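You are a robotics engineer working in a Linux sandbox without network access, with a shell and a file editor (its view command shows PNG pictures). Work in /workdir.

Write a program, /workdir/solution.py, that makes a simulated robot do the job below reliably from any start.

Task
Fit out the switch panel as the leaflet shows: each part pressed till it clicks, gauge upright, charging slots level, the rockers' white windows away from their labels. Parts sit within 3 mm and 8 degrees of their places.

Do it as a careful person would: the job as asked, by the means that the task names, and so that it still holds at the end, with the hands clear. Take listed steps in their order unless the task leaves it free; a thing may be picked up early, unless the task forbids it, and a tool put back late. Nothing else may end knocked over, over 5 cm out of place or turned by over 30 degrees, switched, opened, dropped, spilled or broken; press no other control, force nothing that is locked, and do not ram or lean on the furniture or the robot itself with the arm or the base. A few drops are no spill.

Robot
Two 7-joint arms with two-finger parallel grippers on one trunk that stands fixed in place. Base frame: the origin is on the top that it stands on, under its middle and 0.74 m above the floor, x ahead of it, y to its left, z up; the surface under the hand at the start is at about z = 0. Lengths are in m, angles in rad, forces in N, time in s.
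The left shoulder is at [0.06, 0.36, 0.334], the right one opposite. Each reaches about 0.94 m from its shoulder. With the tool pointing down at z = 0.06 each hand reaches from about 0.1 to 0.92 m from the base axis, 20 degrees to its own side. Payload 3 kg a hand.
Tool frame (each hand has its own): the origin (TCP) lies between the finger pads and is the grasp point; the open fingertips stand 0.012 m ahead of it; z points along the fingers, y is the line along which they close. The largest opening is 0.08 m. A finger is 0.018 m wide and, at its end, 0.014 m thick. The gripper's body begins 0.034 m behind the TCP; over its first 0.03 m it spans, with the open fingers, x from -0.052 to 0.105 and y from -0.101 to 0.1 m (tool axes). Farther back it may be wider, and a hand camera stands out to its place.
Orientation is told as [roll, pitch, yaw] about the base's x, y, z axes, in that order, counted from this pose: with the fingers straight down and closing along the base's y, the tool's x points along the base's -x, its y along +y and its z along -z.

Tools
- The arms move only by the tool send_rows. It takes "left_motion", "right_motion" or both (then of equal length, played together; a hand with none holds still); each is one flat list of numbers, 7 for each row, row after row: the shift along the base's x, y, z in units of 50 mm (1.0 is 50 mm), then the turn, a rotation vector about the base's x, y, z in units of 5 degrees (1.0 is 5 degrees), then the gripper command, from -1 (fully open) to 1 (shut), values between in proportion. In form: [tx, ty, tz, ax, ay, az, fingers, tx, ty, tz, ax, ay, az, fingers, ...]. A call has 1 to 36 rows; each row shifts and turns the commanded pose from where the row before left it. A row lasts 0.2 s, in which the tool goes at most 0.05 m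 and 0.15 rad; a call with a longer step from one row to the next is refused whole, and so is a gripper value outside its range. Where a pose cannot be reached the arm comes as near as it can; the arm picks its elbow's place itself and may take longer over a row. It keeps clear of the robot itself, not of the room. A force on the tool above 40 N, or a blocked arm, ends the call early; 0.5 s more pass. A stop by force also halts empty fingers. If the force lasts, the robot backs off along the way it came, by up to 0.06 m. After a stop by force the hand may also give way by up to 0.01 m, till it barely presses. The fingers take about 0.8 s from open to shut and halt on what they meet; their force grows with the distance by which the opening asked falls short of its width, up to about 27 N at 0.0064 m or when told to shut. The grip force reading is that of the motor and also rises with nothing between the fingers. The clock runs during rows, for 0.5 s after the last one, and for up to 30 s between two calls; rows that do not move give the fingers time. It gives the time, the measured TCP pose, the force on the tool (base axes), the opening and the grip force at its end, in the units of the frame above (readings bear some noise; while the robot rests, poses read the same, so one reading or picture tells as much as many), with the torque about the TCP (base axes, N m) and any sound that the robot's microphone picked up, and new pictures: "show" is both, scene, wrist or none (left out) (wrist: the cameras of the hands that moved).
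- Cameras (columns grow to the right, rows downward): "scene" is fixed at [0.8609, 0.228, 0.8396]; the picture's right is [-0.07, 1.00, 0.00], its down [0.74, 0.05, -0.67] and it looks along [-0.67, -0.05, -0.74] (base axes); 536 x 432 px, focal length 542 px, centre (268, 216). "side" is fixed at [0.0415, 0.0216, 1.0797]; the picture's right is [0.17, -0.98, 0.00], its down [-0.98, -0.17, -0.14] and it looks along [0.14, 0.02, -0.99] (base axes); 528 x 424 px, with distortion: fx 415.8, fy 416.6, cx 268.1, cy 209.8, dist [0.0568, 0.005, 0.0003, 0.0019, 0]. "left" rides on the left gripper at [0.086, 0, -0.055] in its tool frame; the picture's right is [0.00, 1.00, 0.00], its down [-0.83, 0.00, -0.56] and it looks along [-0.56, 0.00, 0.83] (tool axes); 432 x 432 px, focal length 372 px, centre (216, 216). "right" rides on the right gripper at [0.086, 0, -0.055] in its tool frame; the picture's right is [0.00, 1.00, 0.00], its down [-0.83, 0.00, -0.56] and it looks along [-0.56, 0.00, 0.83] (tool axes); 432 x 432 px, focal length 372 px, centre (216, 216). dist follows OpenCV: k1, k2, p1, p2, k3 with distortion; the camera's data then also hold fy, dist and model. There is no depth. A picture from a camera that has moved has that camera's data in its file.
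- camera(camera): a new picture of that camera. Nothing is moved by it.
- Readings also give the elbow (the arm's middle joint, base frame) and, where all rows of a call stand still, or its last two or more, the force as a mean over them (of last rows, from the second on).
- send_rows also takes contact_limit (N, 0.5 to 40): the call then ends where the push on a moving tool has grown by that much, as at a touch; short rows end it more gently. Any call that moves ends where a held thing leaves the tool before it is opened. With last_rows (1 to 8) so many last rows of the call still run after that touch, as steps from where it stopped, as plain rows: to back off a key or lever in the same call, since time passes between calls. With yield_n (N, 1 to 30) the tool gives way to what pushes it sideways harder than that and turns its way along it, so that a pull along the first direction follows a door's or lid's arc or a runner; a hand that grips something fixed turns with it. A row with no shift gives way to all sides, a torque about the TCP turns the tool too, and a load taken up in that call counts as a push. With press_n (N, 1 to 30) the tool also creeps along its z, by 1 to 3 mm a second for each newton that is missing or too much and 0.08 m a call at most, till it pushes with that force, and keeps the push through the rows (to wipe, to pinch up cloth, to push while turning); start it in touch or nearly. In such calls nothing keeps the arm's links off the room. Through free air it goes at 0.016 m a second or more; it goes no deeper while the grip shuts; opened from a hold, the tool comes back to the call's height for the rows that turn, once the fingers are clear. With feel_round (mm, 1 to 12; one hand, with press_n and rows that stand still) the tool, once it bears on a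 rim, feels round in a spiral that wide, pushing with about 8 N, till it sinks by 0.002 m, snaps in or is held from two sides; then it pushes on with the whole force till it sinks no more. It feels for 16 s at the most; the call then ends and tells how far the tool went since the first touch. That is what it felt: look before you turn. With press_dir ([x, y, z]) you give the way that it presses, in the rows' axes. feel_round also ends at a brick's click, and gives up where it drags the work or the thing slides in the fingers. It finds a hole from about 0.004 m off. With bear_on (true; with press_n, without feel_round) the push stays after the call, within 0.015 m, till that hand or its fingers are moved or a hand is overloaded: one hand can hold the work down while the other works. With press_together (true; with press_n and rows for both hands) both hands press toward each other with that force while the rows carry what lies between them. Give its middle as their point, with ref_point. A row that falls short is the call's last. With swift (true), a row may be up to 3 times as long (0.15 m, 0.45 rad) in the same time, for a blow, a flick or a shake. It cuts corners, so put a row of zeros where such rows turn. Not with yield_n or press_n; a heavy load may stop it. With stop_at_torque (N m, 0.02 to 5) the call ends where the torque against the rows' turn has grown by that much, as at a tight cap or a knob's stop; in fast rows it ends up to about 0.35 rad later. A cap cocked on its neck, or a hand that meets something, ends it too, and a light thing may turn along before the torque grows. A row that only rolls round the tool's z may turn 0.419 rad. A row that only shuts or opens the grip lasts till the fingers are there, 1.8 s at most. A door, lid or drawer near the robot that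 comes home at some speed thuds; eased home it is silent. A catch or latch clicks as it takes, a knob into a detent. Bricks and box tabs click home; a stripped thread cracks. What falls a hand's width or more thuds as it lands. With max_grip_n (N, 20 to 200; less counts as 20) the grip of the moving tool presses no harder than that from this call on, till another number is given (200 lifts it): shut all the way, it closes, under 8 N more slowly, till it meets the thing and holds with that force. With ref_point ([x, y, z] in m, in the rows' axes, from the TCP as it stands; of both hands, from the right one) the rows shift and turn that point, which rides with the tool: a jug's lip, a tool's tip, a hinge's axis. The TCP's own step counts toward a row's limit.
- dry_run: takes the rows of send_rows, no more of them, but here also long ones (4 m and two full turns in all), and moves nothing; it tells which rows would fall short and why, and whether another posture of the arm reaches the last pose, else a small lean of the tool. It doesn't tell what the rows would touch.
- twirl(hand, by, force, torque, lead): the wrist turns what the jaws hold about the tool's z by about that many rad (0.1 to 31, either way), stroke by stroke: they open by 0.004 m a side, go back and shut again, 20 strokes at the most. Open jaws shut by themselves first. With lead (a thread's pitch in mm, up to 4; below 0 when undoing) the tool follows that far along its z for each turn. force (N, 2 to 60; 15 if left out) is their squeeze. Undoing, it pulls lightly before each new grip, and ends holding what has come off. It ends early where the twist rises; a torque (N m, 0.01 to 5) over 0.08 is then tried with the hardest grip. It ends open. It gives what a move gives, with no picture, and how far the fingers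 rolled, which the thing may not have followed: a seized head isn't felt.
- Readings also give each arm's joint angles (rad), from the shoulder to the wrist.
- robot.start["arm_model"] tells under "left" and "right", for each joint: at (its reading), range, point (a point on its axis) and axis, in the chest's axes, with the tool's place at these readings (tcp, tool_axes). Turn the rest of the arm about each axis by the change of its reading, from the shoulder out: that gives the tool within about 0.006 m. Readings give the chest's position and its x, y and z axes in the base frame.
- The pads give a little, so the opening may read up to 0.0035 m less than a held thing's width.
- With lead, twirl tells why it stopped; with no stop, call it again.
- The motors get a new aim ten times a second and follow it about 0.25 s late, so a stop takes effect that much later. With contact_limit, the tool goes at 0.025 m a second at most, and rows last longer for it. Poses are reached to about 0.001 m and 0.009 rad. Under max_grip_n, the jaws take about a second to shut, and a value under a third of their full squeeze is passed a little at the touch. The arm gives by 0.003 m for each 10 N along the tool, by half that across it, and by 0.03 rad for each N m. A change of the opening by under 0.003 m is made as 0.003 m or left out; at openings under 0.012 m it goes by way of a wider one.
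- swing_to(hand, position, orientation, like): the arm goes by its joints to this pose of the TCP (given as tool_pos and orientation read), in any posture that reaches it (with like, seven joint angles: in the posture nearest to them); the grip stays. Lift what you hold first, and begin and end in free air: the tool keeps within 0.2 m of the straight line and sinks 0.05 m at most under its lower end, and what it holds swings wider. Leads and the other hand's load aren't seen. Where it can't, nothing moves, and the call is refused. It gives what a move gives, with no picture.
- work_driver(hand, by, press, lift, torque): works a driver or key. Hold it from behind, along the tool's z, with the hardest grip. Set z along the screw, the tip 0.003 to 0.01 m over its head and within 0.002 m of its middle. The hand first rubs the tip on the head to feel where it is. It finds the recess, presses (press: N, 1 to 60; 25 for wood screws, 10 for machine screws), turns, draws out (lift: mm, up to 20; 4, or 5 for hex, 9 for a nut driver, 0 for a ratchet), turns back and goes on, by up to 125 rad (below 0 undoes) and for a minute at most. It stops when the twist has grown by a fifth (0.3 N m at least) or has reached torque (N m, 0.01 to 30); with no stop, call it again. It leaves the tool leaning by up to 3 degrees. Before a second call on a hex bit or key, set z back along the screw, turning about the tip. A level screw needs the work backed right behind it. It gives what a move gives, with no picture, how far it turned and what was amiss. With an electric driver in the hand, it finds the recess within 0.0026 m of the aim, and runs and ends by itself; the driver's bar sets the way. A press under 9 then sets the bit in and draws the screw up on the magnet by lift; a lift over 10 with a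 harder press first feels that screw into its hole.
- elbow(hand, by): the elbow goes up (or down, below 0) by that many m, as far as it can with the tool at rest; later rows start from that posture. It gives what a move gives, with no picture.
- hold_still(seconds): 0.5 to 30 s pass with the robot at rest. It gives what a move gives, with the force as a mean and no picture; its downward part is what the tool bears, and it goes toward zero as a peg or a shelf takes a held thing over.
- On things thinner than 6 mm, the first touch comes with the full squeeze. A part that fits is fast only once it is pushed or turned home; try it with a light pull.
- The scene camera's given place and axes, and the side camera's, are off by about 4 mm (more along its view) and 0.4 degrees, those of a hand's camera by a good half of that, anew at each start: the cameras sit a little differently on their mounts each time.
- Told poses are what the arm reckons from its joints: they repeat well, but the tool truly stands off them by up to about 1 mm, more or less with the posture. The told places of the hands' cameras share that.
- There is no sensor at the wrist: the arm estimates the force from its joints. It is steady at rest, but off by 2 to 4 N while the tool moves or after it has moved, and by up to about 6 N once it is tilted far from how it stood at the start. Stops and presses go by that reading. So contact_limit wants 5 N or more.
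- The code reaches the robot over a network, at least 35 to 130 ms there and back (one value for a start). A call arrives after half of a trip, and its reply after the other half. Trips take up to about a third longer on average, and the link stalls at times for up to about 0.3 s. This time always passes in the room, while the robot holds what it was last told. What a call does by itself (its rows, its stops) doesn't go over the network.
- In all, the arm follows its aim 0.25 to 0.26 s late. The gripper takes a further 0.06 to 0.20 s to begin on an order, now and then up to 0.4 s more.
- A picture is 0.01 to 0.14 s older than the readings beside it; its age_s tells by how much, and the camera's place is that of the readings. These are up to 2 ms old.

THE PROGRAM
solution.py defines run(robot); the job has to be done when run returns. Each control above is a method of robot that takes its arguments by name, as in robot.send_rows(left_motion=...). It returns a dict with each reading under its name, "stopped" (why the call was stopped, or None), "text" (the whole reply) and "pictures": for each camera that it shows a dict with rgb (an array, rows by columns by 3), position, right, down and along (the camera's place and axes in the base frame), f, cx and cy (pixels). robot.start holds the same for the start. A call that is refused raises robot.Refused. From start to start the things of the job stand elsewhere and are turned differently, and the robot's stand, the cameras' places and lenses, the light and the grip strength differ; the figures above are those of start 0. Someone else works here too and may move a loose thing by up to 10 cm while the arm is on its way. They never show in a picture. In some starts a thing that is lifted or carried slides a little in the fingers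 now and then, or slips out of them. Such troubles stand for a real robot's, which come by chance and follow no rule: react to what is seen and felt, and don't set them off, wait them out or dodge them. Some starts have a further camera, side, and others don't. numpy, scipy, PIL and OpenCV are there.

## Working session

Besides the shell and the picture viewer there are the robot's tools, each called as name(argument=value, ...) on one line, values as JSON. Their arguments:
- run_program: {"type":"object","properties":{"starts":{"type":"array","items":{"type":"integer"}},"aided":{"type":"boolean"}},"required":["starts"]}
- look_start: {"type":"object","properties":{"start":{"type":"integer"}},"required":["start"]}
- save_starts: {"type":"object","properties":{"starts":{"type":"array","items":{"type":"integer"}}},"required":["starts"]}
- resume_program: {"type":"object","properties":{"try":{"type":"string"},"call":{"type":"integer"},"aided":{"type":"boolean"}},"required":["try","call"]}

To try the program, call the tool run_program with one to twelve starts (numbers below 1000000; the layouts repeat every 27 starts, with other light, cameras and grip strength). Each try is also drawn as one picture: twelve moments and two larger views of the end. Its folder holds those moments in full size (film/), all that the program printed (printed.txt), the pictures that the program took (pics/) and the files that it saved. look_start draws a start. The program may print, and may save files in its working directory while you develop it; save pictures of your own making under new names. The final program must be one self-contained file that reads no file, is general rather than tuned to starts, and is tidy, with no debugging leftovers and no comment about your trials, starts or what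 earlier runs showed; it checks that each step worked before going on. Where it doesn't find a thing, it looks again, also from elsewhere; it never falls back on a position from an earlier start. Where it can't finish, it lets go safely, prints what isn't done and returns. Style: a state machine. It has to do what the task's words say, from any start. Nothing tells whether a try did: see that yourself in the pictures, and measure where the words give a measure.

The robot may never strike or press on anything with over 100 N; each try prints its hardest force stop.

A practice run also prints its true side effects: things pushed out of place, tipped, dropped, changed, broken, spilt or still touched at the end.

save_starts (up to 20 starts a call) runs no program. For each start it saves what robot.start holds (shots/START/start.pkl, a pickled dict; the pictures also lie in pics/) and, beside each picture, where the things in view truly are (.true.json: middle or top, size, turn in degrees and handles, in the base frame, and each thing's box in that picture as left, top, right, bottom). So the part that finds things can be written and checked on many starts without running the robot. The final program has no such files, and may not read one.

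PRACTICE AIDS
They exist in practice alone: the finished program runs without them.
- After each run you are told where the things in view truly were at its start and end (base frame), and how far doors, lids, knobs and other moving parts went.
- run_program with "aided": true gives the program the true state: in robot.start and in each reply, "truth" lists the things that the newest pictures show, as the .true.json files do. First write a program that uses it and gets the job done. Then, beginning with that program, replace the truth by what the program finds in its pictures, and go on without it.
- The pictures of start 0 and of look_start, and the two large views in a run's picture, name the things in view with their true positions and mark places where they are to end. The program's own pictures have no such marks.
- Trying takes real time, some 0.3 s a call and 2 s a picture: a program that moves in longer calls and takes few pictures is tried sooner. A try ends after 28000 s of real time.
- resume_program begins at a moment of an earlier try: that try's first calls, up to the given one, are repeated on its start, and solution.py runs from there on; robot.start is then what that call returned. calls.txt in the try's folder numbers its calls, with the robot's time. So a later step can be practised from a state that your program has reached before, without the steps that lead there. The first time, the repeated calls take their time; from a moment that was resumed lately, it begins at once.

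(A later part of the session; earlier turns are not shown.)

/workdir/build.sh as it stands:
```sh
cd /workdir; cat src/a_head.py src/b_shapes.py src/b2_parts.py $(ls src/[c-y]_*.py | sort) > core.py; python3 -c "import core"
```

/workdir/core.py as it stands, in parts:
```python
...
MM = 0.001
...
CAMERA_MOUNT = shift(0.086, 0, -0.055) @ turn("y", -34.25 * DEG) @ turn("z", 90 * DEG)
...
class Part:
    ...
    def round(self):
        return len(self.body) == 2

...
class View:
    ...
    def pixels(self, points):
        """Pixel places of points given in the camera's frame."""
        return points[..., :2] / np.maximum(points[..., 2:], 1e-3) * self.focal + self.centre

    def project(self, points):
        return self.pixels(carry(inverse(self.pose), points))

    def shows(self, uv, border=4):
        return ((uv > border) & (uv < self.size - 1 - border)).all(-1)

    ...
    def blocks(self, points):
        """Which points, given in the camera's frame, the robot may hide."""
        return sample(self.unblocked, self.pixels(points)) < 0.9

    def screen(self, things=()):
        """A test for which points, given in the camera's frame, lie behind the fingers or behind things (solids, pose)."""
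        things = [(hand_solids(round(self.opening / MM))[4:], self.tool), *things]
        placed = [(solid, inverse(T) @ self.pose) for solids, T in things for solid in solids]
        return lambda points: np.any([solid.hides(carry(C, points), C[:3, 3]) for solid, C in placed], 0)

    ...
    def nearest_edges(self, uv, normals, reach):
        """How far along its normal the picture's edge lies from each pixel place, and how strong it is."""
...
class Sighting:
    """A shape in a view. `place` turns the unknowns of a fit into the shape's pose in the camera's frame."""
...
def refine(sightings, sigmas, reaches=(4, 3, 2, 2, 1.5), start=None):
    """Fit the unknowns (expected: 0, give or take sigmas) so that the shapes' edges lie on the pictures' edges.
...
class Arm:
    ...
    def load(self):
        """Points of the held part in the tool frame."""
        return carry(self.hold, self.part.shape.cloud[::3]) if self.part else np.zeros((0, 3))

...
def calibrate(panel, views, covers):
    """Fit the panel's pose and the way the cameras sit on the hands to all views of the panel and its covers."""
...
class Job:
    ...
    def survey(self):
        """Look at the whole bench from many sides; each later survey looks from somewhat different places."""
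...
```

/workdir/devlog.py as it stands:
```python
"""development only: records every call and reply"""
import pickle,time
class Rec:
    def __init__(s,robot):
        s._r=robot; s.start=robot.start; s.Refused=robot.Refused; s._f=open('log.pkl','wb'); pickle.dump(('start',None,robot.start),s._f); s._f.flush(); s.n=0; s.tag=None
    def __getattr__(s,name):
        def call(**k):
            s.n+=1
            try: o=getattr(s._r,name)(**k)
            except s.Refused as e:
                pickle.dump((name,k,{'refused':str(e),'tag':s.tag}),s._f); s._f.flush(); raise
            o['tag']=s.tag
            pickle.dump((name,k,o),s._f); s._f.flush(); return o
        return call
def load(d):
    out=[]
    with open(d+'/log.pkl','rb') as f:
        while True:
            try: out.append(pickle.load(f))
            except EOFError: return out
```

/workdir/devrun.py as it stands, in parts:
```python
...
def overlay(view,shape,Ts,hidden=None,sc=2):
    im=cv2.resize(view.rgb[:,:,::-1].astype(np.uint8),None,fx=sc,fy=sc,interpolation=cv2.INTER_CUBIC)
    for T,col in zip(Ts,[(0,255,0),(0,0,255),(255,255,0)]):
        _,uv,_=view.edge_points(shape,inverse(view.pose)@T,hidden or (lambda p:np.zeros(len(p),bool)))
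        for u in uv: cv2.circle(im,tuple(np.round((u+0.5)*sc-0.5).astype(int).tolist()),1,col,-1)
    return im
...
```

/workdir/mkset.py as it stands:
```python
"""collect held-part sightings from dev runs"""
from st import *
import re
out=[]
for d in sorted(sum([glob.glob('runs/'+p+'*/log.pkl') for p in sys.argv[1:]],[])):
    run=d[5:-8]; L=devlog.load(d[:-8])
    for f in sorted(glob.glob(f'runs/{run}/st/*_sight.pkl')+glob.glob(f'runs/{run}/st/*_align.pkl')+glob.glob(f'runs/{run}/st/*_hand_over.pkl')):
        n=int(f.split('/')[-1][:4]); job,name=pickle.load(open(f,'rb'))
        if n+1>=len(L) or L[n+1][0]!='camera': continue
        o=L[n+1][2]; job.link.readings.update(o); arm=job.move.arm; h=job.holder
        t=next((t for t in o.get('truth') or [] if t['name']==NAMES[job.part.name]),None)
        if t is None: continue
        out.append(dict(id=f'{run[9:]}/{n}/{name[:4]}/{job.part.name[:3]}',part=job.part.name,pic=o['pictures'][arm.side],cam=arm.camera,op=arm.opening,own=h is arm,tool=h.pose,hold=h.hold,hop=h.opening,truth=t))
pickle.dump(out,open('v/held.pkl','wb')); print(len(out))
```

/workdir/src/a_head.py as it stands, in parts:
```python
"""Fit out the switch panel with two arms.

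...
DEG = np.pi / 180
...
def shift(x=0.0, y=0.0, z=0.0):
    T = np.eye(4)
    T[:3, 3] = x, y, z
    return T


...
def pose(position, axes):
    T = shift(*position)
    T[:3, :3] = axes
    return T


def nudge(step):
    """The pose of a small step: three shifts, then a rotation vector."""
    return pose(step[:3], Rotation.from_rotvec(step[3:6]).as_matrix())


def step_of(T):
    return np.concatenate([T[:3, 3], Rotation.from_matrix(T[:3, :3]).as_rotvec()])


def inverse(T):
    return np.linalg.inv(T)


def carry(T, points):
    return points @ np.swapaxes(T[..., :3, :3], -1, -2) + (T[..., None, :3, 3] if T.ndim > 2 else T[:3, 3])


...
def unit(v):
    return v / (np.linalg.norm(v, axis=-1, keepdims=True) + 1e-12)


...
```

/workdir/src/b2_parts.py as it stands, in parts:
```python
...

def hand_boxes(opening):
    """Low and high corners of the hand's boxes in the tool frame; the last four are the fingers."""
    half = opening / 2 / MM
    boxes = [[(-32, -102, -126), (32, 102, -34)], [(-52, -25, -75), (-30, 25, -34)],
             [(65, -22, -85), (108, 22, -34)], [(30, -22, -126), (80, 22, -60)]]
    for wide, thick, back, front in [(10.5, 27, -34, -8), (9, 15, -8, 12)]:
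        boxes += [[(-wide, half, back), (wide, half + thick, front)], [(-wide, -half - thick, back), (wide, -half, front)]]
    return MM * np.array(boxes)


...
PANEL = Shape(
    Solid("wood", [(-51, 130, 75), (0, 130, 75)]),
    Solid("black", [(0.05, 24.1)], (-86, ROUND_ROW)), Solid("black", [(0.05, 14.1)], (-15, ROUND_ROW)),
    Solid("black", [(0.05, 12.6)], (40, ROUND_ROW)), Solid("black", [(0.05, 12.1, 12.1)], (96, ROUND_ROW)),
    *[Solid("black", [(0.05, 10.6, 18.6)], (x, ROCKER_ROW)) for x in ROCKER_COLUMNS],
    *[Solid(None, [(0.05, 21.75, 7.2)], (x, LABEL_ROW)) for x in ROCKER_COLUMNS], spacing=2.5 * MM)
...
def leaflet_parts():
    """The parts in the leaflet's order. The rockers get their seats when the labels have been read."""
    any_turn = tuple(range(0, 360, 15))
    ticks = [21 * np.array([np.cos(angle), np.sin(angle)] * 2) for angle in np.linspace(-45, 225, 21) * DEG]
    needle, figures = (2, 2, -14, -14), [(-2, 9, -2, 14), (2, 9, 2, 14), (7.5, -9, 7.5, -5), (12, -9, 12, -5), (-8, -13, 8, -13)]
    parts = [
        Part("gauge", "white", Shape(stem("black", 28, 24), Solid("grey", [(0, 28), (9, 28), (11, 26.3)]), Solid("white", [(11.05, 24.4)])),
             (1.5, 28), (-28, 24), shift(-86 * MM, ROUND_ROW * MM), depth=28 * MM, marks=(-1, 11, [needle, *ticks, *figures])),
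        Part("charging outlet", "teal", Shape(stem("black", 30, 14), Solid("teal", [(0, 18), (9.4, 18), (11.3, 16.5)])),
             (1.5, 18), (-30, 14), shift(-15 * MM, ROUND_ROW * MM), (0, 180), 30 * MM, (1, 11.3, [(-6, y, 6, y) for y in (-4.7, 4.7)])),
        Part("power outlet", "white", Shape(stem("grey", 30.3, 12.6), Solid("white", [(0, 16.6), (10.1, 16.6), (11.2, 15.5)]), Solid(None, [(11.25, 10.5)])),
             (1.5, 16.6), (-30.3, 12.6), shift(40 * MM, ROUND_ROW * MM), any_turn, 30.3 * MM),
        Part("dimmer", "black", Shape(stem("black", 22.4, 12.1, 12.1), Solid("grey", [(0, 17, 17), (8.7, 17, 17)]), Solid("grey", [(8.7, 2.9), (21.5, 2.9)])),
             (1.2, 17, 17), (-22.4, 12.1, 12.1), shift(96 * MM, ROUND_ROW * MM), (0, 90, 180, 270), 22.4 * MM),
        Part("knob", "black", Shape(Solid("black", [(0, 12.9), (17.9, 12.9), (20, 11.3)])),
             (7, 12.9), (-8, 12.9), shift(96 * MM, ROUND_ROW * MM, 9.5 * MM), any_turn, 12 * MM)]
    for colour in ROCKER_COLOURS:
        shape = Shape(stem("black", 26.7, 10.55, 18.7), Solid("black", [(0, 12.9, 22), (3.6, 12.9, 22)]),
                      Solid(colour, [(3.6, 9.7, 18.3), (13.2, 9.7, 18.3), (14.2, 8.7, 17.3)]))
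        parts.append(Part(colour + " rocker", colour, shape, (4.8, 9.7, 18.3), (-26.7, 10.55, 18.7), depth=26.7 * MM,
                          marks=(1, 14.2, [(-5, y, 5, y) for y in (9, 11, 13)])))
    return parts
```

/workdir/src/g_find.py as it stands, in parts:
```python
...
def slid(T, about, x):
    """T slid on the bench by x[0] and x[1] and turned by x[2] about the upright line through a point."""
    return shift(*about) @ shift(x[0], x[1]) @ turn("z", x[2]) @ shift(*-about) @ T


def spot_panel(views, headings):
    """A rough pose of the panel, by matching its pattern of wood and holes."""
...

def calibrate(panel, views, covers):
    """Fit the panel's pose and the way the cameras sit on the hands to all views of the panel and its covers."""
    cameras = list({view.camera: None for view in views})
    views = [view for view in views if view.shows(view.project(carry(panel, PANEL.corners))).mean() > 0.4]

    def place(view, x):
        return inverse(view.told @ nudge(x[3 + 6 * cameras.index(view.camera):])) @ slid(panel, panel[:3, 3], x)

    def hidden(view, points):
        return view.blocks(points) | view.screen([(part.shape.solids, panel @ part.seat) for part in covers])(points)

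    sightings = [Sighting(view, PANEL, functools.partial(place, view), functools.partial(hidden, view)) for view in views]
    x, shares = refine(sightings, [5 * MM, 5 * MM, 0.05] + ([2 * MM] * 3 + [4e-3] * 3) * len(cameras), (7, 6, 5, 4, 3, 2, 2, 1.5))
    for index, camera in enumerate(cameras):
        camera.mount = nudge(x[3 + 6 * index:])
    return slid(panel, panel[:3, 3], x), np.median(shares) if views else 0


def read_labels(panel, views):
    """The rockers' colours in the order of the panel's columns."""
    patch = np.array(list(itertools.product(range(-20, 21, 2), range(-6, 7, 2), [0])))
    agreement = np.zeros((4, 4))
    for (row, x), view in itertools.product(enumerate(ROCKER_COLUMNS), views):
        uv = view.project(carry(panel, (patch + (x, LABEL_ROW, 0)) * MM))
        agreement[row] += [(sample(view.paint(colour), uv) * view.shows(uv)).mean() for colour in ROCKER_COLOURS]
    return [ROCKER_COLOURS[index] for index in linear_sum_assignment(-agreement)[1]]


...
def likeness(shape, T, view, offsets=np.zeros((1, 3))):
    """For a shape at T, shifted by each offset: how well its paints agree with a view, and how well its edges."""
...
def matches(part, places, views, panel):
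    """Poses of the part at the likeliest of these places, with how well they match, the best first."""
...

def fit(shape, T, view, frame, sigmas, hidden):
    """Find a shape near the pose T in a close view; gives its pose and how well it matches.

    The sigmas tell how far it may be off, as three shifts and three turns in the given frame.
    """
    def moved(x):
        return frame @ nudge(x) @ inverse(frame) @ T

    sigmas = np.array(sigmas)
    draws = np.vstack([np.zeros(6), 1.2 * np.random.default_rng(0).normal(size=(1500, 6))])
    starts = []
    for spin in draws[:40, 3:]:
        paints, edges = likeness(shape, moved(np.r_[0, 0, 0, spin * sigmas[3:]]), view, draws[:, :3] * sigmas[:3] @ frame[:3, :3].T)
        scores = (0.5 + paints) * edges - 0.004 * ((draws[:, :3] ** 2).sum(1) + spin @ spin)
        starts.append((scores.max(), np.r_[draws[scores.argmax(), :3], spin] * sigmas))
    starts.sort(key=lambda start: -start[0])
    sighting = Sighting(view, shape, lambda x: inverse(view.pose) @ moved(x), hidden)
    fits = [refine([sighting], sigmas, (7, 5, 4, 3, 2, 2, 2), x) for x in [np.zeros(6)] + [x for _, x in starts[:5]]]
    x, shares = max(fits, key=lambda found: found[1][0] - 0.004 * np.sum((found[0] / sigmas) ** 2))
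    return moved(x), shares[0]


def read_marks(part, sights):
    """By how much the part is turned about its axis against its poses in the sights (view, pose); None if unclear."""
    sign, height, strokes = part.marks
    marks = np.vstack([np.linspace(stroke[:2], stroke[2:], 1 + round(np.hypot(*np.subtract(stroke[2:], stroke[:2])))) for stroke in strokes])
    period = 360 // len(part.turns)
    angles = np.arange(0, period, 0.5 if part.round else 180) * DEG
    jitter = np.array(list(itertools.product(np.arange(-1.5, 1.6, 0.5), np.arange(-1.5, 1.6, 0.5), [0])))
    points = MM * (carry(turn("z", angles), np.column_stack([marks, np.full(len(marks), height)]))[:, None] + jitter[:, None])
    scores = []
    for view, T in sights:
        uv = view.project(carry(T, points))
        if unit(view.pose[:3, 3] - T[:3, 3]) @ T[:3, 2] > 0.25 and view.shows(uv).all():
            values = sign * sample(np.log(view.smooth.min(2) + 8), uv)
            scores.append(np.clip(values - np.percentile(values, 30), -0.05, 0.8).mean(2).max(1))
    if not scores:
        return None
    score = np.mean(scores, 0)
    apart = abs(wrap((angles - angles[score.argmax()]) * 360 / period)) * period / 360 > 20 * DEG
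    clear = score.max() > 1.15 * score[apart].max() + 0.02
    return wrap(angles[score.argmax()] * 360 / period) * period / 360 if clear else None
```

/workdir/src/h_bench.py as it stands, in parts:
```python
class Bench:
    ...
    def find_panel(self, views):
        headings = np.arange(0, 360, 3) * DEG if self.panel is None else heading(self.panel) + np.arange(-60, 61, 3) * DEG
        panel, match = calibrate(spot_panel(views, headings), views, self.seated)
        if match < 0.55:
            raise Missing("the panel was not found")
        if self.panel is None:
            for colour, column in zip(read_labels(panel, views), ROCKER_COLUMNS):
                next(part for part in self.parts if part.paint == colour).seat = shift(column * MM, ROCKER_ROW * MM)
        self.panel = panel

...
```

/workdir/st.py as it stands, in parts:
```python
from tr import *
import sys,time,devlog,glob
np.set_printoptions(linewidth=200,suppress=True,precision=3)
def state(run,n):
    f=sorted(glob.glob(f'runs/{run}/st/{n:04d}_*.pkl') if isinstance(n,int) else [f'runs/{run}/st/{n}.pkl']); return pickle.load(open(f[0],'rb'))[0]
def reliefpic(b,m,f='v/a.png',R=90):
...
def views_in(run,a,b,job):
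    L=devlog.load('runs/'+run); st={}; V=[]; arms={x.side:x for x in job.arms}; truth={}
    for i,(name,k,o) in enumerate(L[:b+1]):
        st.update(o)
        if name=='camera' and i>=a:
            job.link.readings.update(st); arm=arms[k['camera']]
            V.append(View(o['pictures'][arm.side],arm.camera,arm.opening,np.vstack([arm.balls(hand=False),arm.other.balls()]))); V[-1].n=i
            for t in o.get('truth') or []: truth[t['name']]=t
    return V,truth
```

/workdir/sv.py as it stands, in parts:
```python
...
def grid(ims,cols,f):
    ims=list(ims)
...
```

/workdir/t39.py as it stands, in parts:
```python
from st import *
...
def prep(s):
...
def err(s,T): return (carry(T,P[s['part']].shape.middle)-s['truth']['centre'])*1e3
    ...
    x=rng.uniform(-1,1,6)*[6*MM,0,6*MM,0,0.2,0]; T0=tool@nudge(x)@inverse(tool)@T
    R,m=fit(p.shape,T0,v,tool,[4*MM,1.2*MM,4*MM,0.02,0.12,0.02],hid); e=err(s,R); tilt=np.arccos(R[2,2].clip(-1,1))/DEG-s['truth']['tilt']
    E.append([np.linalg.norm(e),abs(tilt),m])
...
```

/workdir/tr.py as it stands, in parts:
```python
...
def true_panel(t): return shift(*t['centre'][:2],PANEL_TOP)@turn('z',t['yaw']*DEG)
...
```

View /workdir/v/a.png

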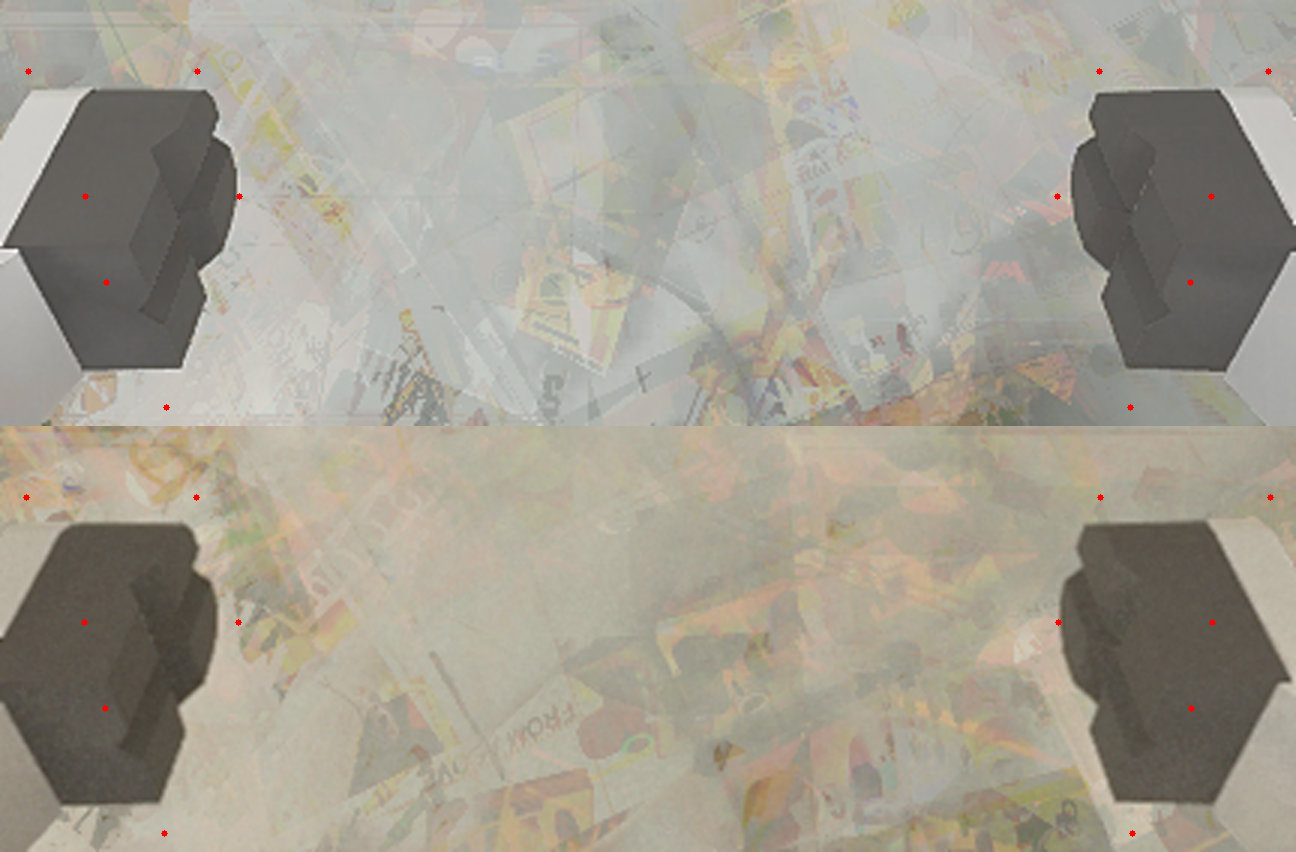

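```bash
cd /workdir && export OPENBLAS_NUM_THREADS=1; cat sv.py | head -30; cat > t41.py <<'EOF'
from st import *
import os
if not os.path.exists('v/fing.pkl'):
    out=[]
    for s in list(range(27,52))+[53]:
        V,truth=survey(s); calibrate(true_panel(truth['switch panel']),V,[])
        for side in 'left','right':
            vs=[v for v in V if v.side==side]; v=vs[0]; v.rgb=np.median([u.rgb for u in vs],0); v.smooth=cv2.GaussianBlur(v.rgb,(0,0),0.7)
            out.append((s,side,v.rgb,v.focal,v.centre,v.opening,v.camera.mount))
    pickle.dump(out,open('v/fing.pkl','wb'))
D=pickle.load(open('v/fing.pkl','rb'))
print(np.std([step_of(d[6]) for d in D],0)*1e3,np.mean([step_of(d[6]) for d in D],0)*1e3)
class W(View):
    def __init__(s,d): s.rgb=d[2]; s.focal,s.centre,s.opening=d[3:6]; s.mount=d[6]; s.size=np.array([432,432]); s.smooth=cv2.GaussianBlur(s.rgb,(0,0),0.7)
def edges(p):
    hx,zf,zb,yi,yo=p; t=np.linspace(0.15,0.85,6)[:,None]
    return [(1-t)*np.array(a)+t*np.array(b) for a,b in [((hx,yi+1,zf),(hx,yo,zf)),((-hx,yi,zb),(-hx,yo,zb)),((hx,yo,zf),(hx,yo,zb)),((hx,yo,zb),(-hx,yo,zb)),((-hx,yi,zb),(-hx,yi,0)),((hx,yi+4,zb),(hx,yo,zb))]]
def px(v,e,sg): return v.pixels(carry(inverse(CAMERA_MOUNT@v.mount),(e*MM+[0,v.opening/2,0])*[1,sg,1]))
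p=np.array([8.7,9.5,-7.7,0,8.5]); Ws=[W(d) for d in D]
for reach in 7,6,5,5,5,5:
    J=[];M=[];K=[]
    for v in Ws:
        for sg in 1,-1:
            for k,e in enumerate(edges(p)):
                uv=px(v,e,sg); n=np.tile(unit(uv[-1]-uv[0])[::-1]*[1,-1]*sg,(6,1)); m,s=v.nearest_edges(uv,n,reach)
                M.append(np.median(m)); K.append(k); J.append([((px(v,edges(p+d*0.01)[k],sg)-uv)*n).sum(1).mean()/0.01 for d in np.eye(5)])
    J,M,K=map(np.array,(J,M,K)); Jm=np.array([J[K==k].mean(0) for k in range(6)]); Mm=np.array([np.median(M[K==k]) for k in range(6)])
    p=p+np.linalg.lstsq(Jm,Mm,rcond=None)[0]; print(p,Mm,[M[K==k].std().round(1) for k in range(6)])
L=devlog.load('runs/016_start31')
for name,k,o in L[:200:7]:
    if name=='camera':
        s=k['camera']; pic=o['pictures'][s]; print(pic['f'],end=' ')
EOF
python3 t41.py
```

```text
from core import *
import pickle,glob
def load_survey(d):
    t0,out=pickle.load(open(d+'/survey.pkl','rb')); cams={'left':Camera(),'right':Camera()}; truth={}
    for t in t0 or []: truth[t['name']]=t
    V=[]
    for side,pic,op,balls,tr in out:
        v=View(pic,cams[side],op,balls); v.side=side; V.append(v)
        for t in tr or []: truth[t['name']]=t
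    return V,truth
def grid(ims,cols,f):
    ims=list(ims)
    while len(ims)%cols: ims.append(np.zeros_like(ims[0]))
    cv2.imwrite(f,np.vstack([np.hstack(ims[i:i+cols]) for i in range(0,len(ims),cols)]))
def bgr(v,sc=1): return cv2.resize(v.rgb[:,:,::-1].astype(np.uint8),None,fx=sc,fy=sc,interpolation=cv2.INTER_AREA)
if __name__=='__main__':
    import sys
    V,t=load_survey(sys.argv[1]); grid([bgr(v,0.62) for v in V],6,'v/a.png')
[1.416 1.347 2.766 2.755 2.36  3.046] [ 0.152 -0.311  0.694  0.384  0.526 -0.188]
[ 8.874  9.513 -7.27   0.184  8.756] [ 0.489  1.443  2.655 -2.016 -0.408  1.119] [np.float64(2.3), np.float64(3.1), np.float64(2.3), np.float64(2.5), np.float64(2.2), np.float64(2.3)]
[ 9.02   9.419 -6.966  0.242  8.944] [ 0.08   0.962  1.809 -1.248  0.013  0.965] [np.float64(2.2), np.float64(2.8), np.float64(2.1), np.float64(2.3), np.float64(2.2), np.float64(1.9)]
[ 9.151  9.297 -6.743  0.316  9.057] [-0.04   0.655  1.142 -0.856 -0.067  0.905] [np.float64(2.1), np.float64(2.3), np.float64(2.0), np.float64(1.9), np.float64(2.1), np.float64(1.9)]
[ 9.115  9.325 -6.536  0.322  9.122] [-0.006  0.921  0.609 -1.001 -0.078  0.362] [np.float64(2.1), np.float64(2.4), np.float64(2.2), np.float64(1.9), np.float64(2.1), np.float64(2.1)]
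[ 8.869  9.529 -6.171  0.217  9.284] [-0.001  2.     0.369 -1.144  0.004  0.566] [np.float64(2.1), np.float64(2.4), np.float64(2.1), np.float64(2.0), np.float64(2.1), np.float64(2.1)]
[ 8.615  9.736 -5.832  0.114  9.437] [-0.007  1.907  0.431 -1.186 -0.018  0.332] [np.float64(2.1), np.float64(2.2), np.float64(2.1), np.float64(2.0), np.float64(2.1), np.float64(2.1)]
371.5 371.5 371.5 371.5 371.5 371.5 371.5 
```

```bash
cd /workdir && export OPENBLAS_NUM_THREADS=1; cat > t42.py <<'EOF'
from t39 import *
import collections
G=collections.defaultdict(list); H=collections.defaultdict(list)
for s in S:
    if not s['own']: continue
    v,tool,hid,p=prep(s); T=tool@s['hold']; T=shift(*(-err(s,T)*1e-3))@T
    sg=Sighting(v,p.shape,lambda x: inverse(v.pose)@tool@nudge(x)@inverse(tool)@T,hid)
    x,sh=refine([sg],[4*MM,2*MM,4*MM,0.02,0.1,0.02],(7,5,4,3,2,2,2)); R=tool@nudge(x)@inverse(tool)@T
    e=v.pose[:3,:3].T@err(s,R); ray=unit(carry(inverse(v.pose),carry(R,p.shape.middle)))
    r=[e[0],e@np.cross(ray,[1,0,0]),e@ray,sh[0]]
    G[s['id'][:2],round(float(s['cam'].mount[2,3]*1e3),1)].append(r); H[s['part'][-6:]].append(r)
for D in G,H:
  for k,r in D.items(): print(k,len(r),np.median(r,0).round(1),np.std(r,0).round(1))
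EOF
python3 t42.py
```

```text
('28', -1.5) 15 [-0.3  0.2  0.6  0.8] [0.8 0.7 1.5 0.1]
('28', -1.2) 5 [0.2 0.5 1.6 0.8] [1.  0.3 0.9 0.1]
('31', 2.1) 6 [-0.6 -0.1  3.4  0.7] [0.4 0.4 1.  0.1]
('33', 0.8) 12 [-0.6  0.5 -0.1  0.8] [0.6 0.3 1.6 0.1]
('33', 1.3) 2 [0.4 0.7 1.8 1. ] [0.2 0.3 0.1 0. ]
('38', 1.3) 4 [-0.6 -0.1  0.8  0.9] [0.3 0.4 0.7 0.1]
('42', 2.9) 13 [0.5 0.4 0.5 0.8] [0.6 0.4 0.6 0.1]
('42', 4.3) 6 [0.8 0.3 1.7 0.7] [0.4 0.1 0.4 0. ]
('47', -0.7) 18 [ 1.1 -0.2 -0.1  0.7] [0.5 0.4 1.2 0.1]
('47', -1.9) 3 [-0.1 -0.7  1.7  0.7] [0.2 0.  0.1 0. ]
gauge 12 [-0.2  0.2  0.7  0.7] [0.9 0.5 0.8 0.1]
outlet 22 [0.  0.3 1.6 0.9] [0.9 0.6 1.5 0.1]
dimmer 9 [-0.1  0.2  1.7  0.8] [0.5 0.6 0.8 0. ]
knob 8 [ 0.3  0.1 -0.4  0.9] [0.6 0.6 0.7 0.1]
rocker 33 [0.5 0.  0.2 0.7] [1.  0.4 1.2 0.1]
```

```bash
cd /workdir && export OPENBLAS_NUM_THREADS=1; cat > t43.py <<'EOF'
from st import *
D=pickle.load(open('v/fing.pkl','rb')); mean=np.mean([step_of(d[6]) for d in D],0)
class W(View):
    def __init__(s,d): s.rgb=d[2]; s.focal,s.centre,s.opening=d[3:6]; s.mount=d[6]@nudge(-0.6*mean); s.size=np.array([432,432]); s.smooth=cv2.GaussianBlur(s.rgb,(0,0),0.7)
Ws=[W(d) for d in D]
hx,zf,zb,yi,yo=9,9.4,-6.9,0.25,9.1
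E=np.array([((hx,yi+1.5,zf),(hx,yo-1,zf)),((-hx,yi+1,zb),(-hx,yo-1,zb)),((hx,yo,zf-2),(hx,yo,zb+2)),((hx-2,yo,zb),(-hx+2,yo,zb)),((-hx,yi,zb+1),(-hx,yi,0))])
def px(v,e,sg): return v.pixels(carry(inverse(CAMERA_MOUNT@v.mount),(e*MM+[0,0.04,0])*[1,sg,1]))
t=np.linspace(0,1,8)[:,None]; free=[2,2,1,1,1]
for reach in 8,7,6,6,6,6,6,6:
    out=[]
    for k in range(5):
        M=[];J=[]; e=(1-t)*E[k,0]+t*E[k,1]
        for v in Ws:
            for sg in 1,-1:
                uv=px(v,e,sg); n=np.tile(unit(uv[-1]-uv[0])[::-1]*[1,-1]*sg,(8,1)); m,s=v.nearest_edges(uv,n,reach)
                M.append(m); J.append(((px(v,e+np.eye(3)[free[k]]*0.01,sg)-uv)*n).sum(1)/0.01)
        d=np.median(M,0)/np.mean(J,0); c=np.polyfit(t[:,0],d,1); E[k,0,free[k]]+=c[1]; E[k,1,free[k]]+=c.sum(); out.append((d.mean().round(2),np.std(np.median(M,1)).round(1)))
    print(np.array(out).ravel())
print(E.round(2).reshape(5,6).tolist())
v=Ws[8]; im=cv2.resize((255*(v.rgb[290:,:,::-1]/255)**0.6).astype(np.uint8),None,fx=3,fy=3,interpolation=cv2.INTER_CUBIC)
for sg in 1,-1:
    for k in range(5):
        for u in px(v,(1-t)*E[k,0]+t*E[k,1],sg): cv2.circle(im,tuple(np.round((u+0.5-[0,290])*3).astype(int).tolist()),2,(0,0,255),-1)
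cv2.imwrite('v/a.png',im)
EOF
python3 t43.py
```

```text
[-0.35  2.9   0.9   2.8   0.2   2.4  -1.    2.9   0.01  2.3 ]
[-0.02  2.4   0.16  2.7   0.02  2.4  -0.4   2.7   0.02  2.3 ]
[-0.    2.2   0.03  2.4   0.04  2.4  -0.11  2.5   0.    2.3 ]
[-0.    2.2   0.01  2.5   0.02  2.3  -0.06  2.5   0.    2.3 ]
[-0.    2.2  -0.01  2.5  -0.    2.3  -0.01  2.5   0.    2.3 ]
[ 0.    2.2   0.01  2.5  -0.    2.3   0.    2.5   0.    2.3 ]
[ 0.    2.2  -0.01  2.4   0.    2.3  -0.    2.5   0.    2.3 ]
[ 0.    2.2   0.01  2.5  -0.    2.3   0.    2.5  -0.    2.3 ]
[[9.0, 1.75, 8.96, 9.0, 8.1, 9.07], [-9.0, 1.25, -5.66, -9.0, 8.1, -5.92], [9.0, 9.26, 7.4, 9.0, 9.46, -4.9], [7.0, 7.58, -6.9, -7.0, 7.49, -6.9], [-9.0, 0.43, -5.9, -9.0, 0.14, 0.0]]
```

View /workdir/v/a.png

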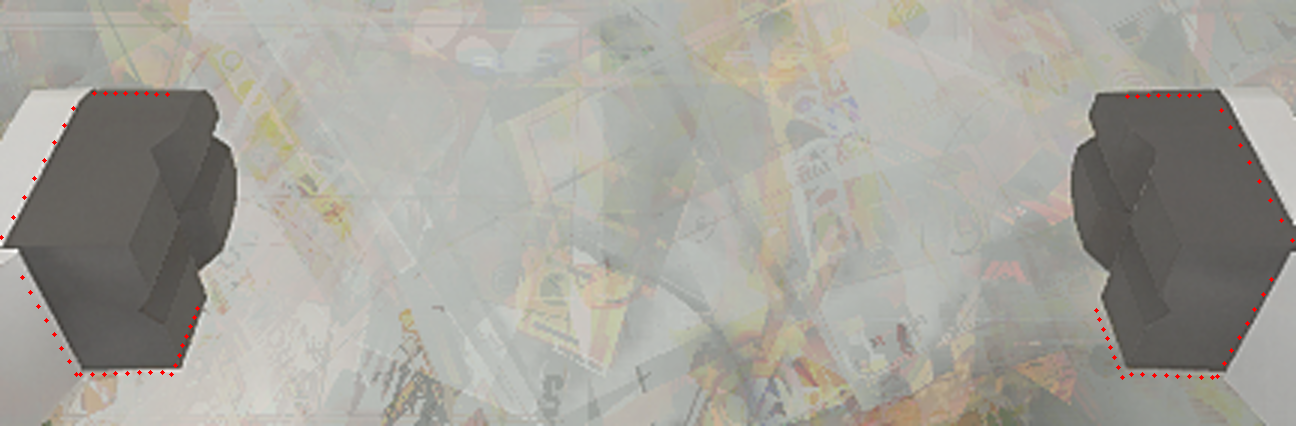

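```bash
cd /workdir && export OPENBLAS_NUM_THREADS=1; cat > ed.py <<'EOF'
def sub(f,a,b,n=1):
    f='src/'+f; s=open(f).read(); assert s.count(a)>=1,(f,a); open(f,'w').write(s.replace(a,b) if n==0 else s.replace(a,b,n))
def between(f,a,b,new):
    f='src/'+f; s=open(f).read(); i=s.index(a); j=s.index(b,i) if b else len(s); open(f,'w').write(s[:i]+new+s[j:])
EOF
python3 - <<'EOF'
from ed import *
sub('b2_parts.py','''def hand_boxes(opening):''','''class Fingertips:
    """The clean edges of the fully opened black fingertips, in the tool frame. They tell how the camera sits."""
    LINES = MM * np.array([[(9, 41.75, 9), (9, 48.1, 9.05)], [(-9, 41.25, -5.7), (-9, 48.1, -5.9)], [(9, 49.25, 7.4), (9, 49.45, -4.9)],
                           [(7, 47.6, -6.9), (-7, 47.5, -6.9)], [(-9, 40.4, -5.9), (-9, 40.15, 0)]])

    def outline(self, eye):
        starts, ends = np.vstack([self.LINES, self.LINES * [1, -1, 1]]).transpose(1, 0, 2)
        return np.linspace(starts, ends, 8).reshape(-1, 3), np.tile(unit(ends - starts), (8, 1))


def hand_boxes(opening):''')
sub('b2_parts.py','(1.5, 28), (-28','(3, 28), (-28'); sub('b2_parts.py','(1.5, 18), (-30','(3, 18), (-30'); sub('b2_parts.py','(1.5, 16.6), (-30.3','(3, 16.6), (-30.3')
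sub('b2_parts.py','(1.2, 17, 17)','(2.7, 17, 17)'); sub('b2_parts.py','(4.8, 9.7, 18.3)','(6, 9.7, 18.3)')
between('g_find.py','def calibrate(','def read_labels','''def calibrate(panel, views, covers, cameras):
    """Fit the panel's pose, and how the given cameras sit on their hands, to views of the panel and the fingertips."""
    def eye(view, x):
        return view.told @ nudge(x[3 + 6 * cameras.index(view.camera):]) if view.camera in cameras else view.pose

    def hidden(view, points):
        return view.blocks(points) | view.screen([(part.shape.solids, panel @ part.seat) for part in covers])(points)

    panels = [Sighting(view, PANEL, lambda x, view=view: inverse(eye(view, x)) @ slid(panel, panel[:3, 3], x), functools.partial(hidden, view))
              for view in views if view.shows(view.project(carry(panel, PANEL.corners))).mean() > 0.4]
    fingers = [Sighting(view, Fingertips(), lambda x, view=view: inverse(eye(view, x)) @ view.tool) for view in views[::3] if view.camera in cameras]
    sigmas = [5 * MM, 5 * MM, 0.05] + [2 * MM, 2 * MM, 3 * MM, 4e-3, 4e-3, 4e-3] * len(cameras)
    x, shares = refine(panels + fingers, sigmas, (12, 9, 7, 5, 4, 3, 2, 2, 1.5))
    for index, camera in enumerate(cameras):
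        camera.mount = nudge(x[3 + 6 * index:])
    return slid(panel, panel[:3, 3], x), np.median(shares[:len(panels)]) if panels else 0


''')
between('g_find.py','def fit(','def read_marks','''def fit(shape, T, sights, frame, sigmas):
    """Find a shape near the pose T in close sights (view, test for hidden points); gives its pose and how well it matches.

    The sigmas tell how far it may be off, as three shifts and three turns in the given frame.
    """
    def moved(x):
        return frame @ nudge(x * sigmas) @ inverse(frame) @ T

    sigmas, views = np.array(sigmas), [view for view, _ in sights]
    draws = np.vstack([np.zeros(6), 1.2 * np.random.default_rng(0).normal(size=(2000, 6))])
    starts = []
    for draw in draws[:70]:
        offsets = (draws - draw)[:, :3] * sigmas[:3] @ frame[:3, :3].T
        nearing = abs(offsets @ unit(carry(T, shape.middle) - views[0].pose[:3, 3]))
        tried = np.argsort(nearing)[:600]  # a flat shift of the picture stands for these offsets
        paints, edges = np.mean([likeness(shape, moved(draw), view, offsets[tried]) for view in views], 0)
        scores = (0.5 + paints) * edges - 0.004 * ((draws[tried, :3] ** 2).sum(1) + draw[3:] @ draw[3:])
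        starts.append((scores.max(), np.r_[draws[tried[scores.argmax()], :3], draw[3:]]))
    starts.sort(key=lambda start: -start[0])
    sightings = [Sighting(view, shape, lambda x, view=view: inverse(view.pose) @ moved(x), hidden) for view, hidden in sights]
    fits = []
    for start in [np.zeros(6)] + [x for _, x in starts[:7]]:
        x, shares = refine(sightings, np.ones(6), (6, 4, 3, 2, 2, 2), start)
        paints, edges = np.mean([likeness(shape, moved(x), view) for view in views], 0)[:, 0]
        fits.append((shares.mean() + 0.5 * paints + 0.5 * edges - 0.004 * x @ x, moved(x), shares.mean()))
    return max(fits, key=lambda found: found[0])[1:]


''')
sub('h_bench.py','''        panel, match = calibrate(spot_panel(views, headings), views, self.seated)''','''        cameras = list({view.camera: None for view in views if self.panel is None})
        panel, match = calibrate(spot_panel(views, headings), views, self.seated, cameras)''')
EOF
sh build.sh; sed -i 's/R,m=fit(p.shape,T0,v,tool,\[4\*MM,1.2\*MM,4\*MM,0.02,0.12,0.02\],hid)/R,m=fit(p.shape,T0,[(v,hid)],tool,[4*MM,1.2*MM,4*MM,0.02,0.12,0.02])/' t39.py
cat > t44.py <<'EOF'
"""recalibrate the cameras of the held-part set"""
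from st import *
S=pickle.load(open('v/held.pkl','rb')); M={}
for s in sorted({s['id'][:2] for s in S}):
    run='016_start'+s; f=sorted(glob.glob(f'runs/{run}/st/*_choose.pkl'))[0]; job=pickle.load(open(f,'rb'))[0]; V,truth=views_in(run,0,int(f.split('/')[-1][:4]),job)
    cams=[a.camera for a in job.arms]; old=[c.mount for c in cams]
    for c in cams: c.mount=np.eye(4)
    P,m=calibrate(spot_panel(V,np.arange(0,360,3)*DEG),V,[],cams)
    print(s,round(m,2),(P[:2,3]-truth['switch panel']['centre'][:2])*1e3,[((step_of(c.mount)-step_of(o))*1e3).round(1) for c,o in zip(cams,old)])
    for x in S:
        if x['id'][:2]==s:
            for c in cams:
                if np.allclose(c.bench_tint,x['cam'].bench_tint,atol=0.012) or True: pass
            x['cam'].mount=cams[int(x['pic']['position'] is not None and x['side']=='right')].mount
pickle.dump(S,open('v/held.pkl','wb'))
EOF
sed -i "s/part=job.part.name,pic/side=arm.side,part=job.part.name,pic/" mkset.py; python3 mkset.py 016; python3 t44.py; python3 t42.py;  python3 t39.py 0 > v/o0 & python3 t39.py 1 > v/o1; wait; cat v/o0 v/o1
```

```text
115
28 0.87 [-0.406 -1.242] [array([ 1.3,  0.5, -0.3,  1.2, -1.8,  1.6]), array([ 0.2,  0.4,  0.3,  0.8, -0.4,  0.4])]
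31 0.88 [0.359 0.022] [array([-0.8,  0.7, -0.5,  1.2,  1.5,  0. ]), array([ 0.2,  1.2, -3.5,  2.9, -0.6,  0. ])]
33 0.93 [-0.278  0.886] [array([ 0.9, -0.1, -0.3, -0.5, -1.8, -0.9]), array([-0.4,  0.5, -0.7,  0.9,  0.9, -0.2])]
38 0.84 [-0.347 -0.631] [array([-0.3, -0.5,  0. , -0.9,  0.4,  2.4]), array([ 1.8,  3. , -0.3,  5.3, -2.9, -0.2])]
42 0.84 [0.145 1.174] [array([ 0. , -0.5, -0.5, -0.9, -0.7, -1.7]), array([-1.4, -0.3, -1.2, -0.9,  2.6,  2. ])]
47 0.87 [-0.308 -0.375] [array([-1. ,  0.4,  0.8,  0.7,  1.7,  0.3]), array([-0.5,  1. , -0.8,  1.6,  0.9,  0.5])]
('28', -1.8) 20 [0.5 0.6 0.5 0.7] [0.8 0.6 1.4 0.1]
('31', -1.4) 6 [-0.6  0.9  0.7  0.8] [0.3 0.2 1.3 0.1]
('33', 0.5) 12 [0.1 0.4 0.9 0.8] [0.5 0.4 1.1 0.1]
('33', 0.7) 2 [0.1 1.3 1.3 1. ] [0.2 0.3 0.1 0. ]
('38', 0.4) 4 [-0.7  0.8  0.2  0.9] [0.4 0.4 0.7 0.1]
('42', 2.3) 13 [ 0.6  0.2 -0.2  0.8] [0.6 0.5 0.6 0.1]
('42', 3.0) 6 [-0.3  0.3  0.6  0.7] [0.3 0.2 0.3 0. ]
('47', 0.0) 18 [ 0.3 -0.   0.4  0.7] [0.6 0.4 1.3 0.1]
('47', -2.6) 3 [-0.5  0.3  1.3  0.7] [0.2 0.1 0.1 0. ]
gauge 12 [0.2 0.5 0.2 0.7] [0.7 0.3 0.8 0.1]
outlet 22 [-0.4  0.7  0.9  0.9] [0.7 0.6 1.4 0.1]
dimmer 9 [-0.1  0.3  1.3  0.7] [0.6 0.4 1.  0.1]
knob 8 [ 0.5  0.4 -0.1  1. ] [0.2 0.5 0.6 0. ]
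rocker 33 [0.3 0.1 0.5 0.7] [0.6 0.5 1.  0.1]
28/174/alig/pow [-4.1  0.2 -1.7] 2 0.76
28/243/sigh/dim [-1.1 -1.   4.4] -1 0.62
28/412/hand/gre [-0.3  4.6  2.4] 2 0.71
28/626/hand/yel [-1.1  0.3  0.6] -4 0.75
31/245/alig/pow [-0.   3.6 -1.4] 1 0.84
31/360/hand/dim [ 0.9 -3.1  0.9] 0 0.83
47/414/hand/gre [-0.  -5.4  0.6] -6 0.67
47/431/alig/gre [-0.6  0.6 -3. ] 8 0.71
47/442/alig/gre [1.4 1.3 0.7] -5 0.58
47/539/hand/yel [-1.5  0.6 -0.5] -5 0.72
58 6 5 [1.399 0.562 0.804] [0.584 0.642 0.735] 0.1769589062394767
31/242/sigh/pow [ 0.6  3.  -2. ] 2 0.82
33/271/alig/dim [0.3 2.6 1.1] 5 0.64
38/201/hand/pow [-0.2  0.3  3.8] 0 0.76
57 2 1 [1.453 0.462 0.78 ] [0.562 0.651 0.75 ] 0.1762076218922933
```

```bash
cd /workdir && export OPENBLAS_NUM_THREADS=1; cat > t45.py <<'EOF'
from t39 import *
from devrun import overlay
ims=[]
for s in S:
    if any(s['id'].startswith(a) for a in sys.argv[1:]):
        v,tool,hid,p=prep(s); T=tool@s['hold']; T=shift(*(-err(s,T)*1e-3))@T
        R,m=fit(p.shape,T,[(v,hid)],tool,[4*MM,1.2*MM,4*MM,0.02,0.12,0.02]); print(s['id'],err(s,R).round(1),round(np.arccos(R[2,2].clip(-1,1))/DEG),s['truth']['tilt'],round(m,2))
        v.rgb=255*(v.rgb/255)**0.55; u=v.project(carry(R,p.shape.middle))
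        ims.append(cv2.getRectSubPix(overlay(v,p.shape,[R],hid,sc=3),(520,520),tuple(map(float,3*u))))
grid(ims,3,'v/a.png')
EOF
python3 t45.py 47/431 47/442 33/271 28/243 28/174 47/539
```

```text
28/174/alig/pow [-4.1  0.2 -1.6] 2 0 0.76
28/243/sigh/dim [-2.4 -0.5  0.4] 5 5 0.83
33/271/alig/dim [0.1 1.9 0.1] 0 0 0.76
47/431/alig/gre [ 0.7  0.3 -1.8] 8 8 0.66
47/442/alig/gre [ 0.3  0.9 -0.8] 7 6 0.67
47/539/hand/yel [-1.5  0.6 -0.4] 47 52 0.72
```

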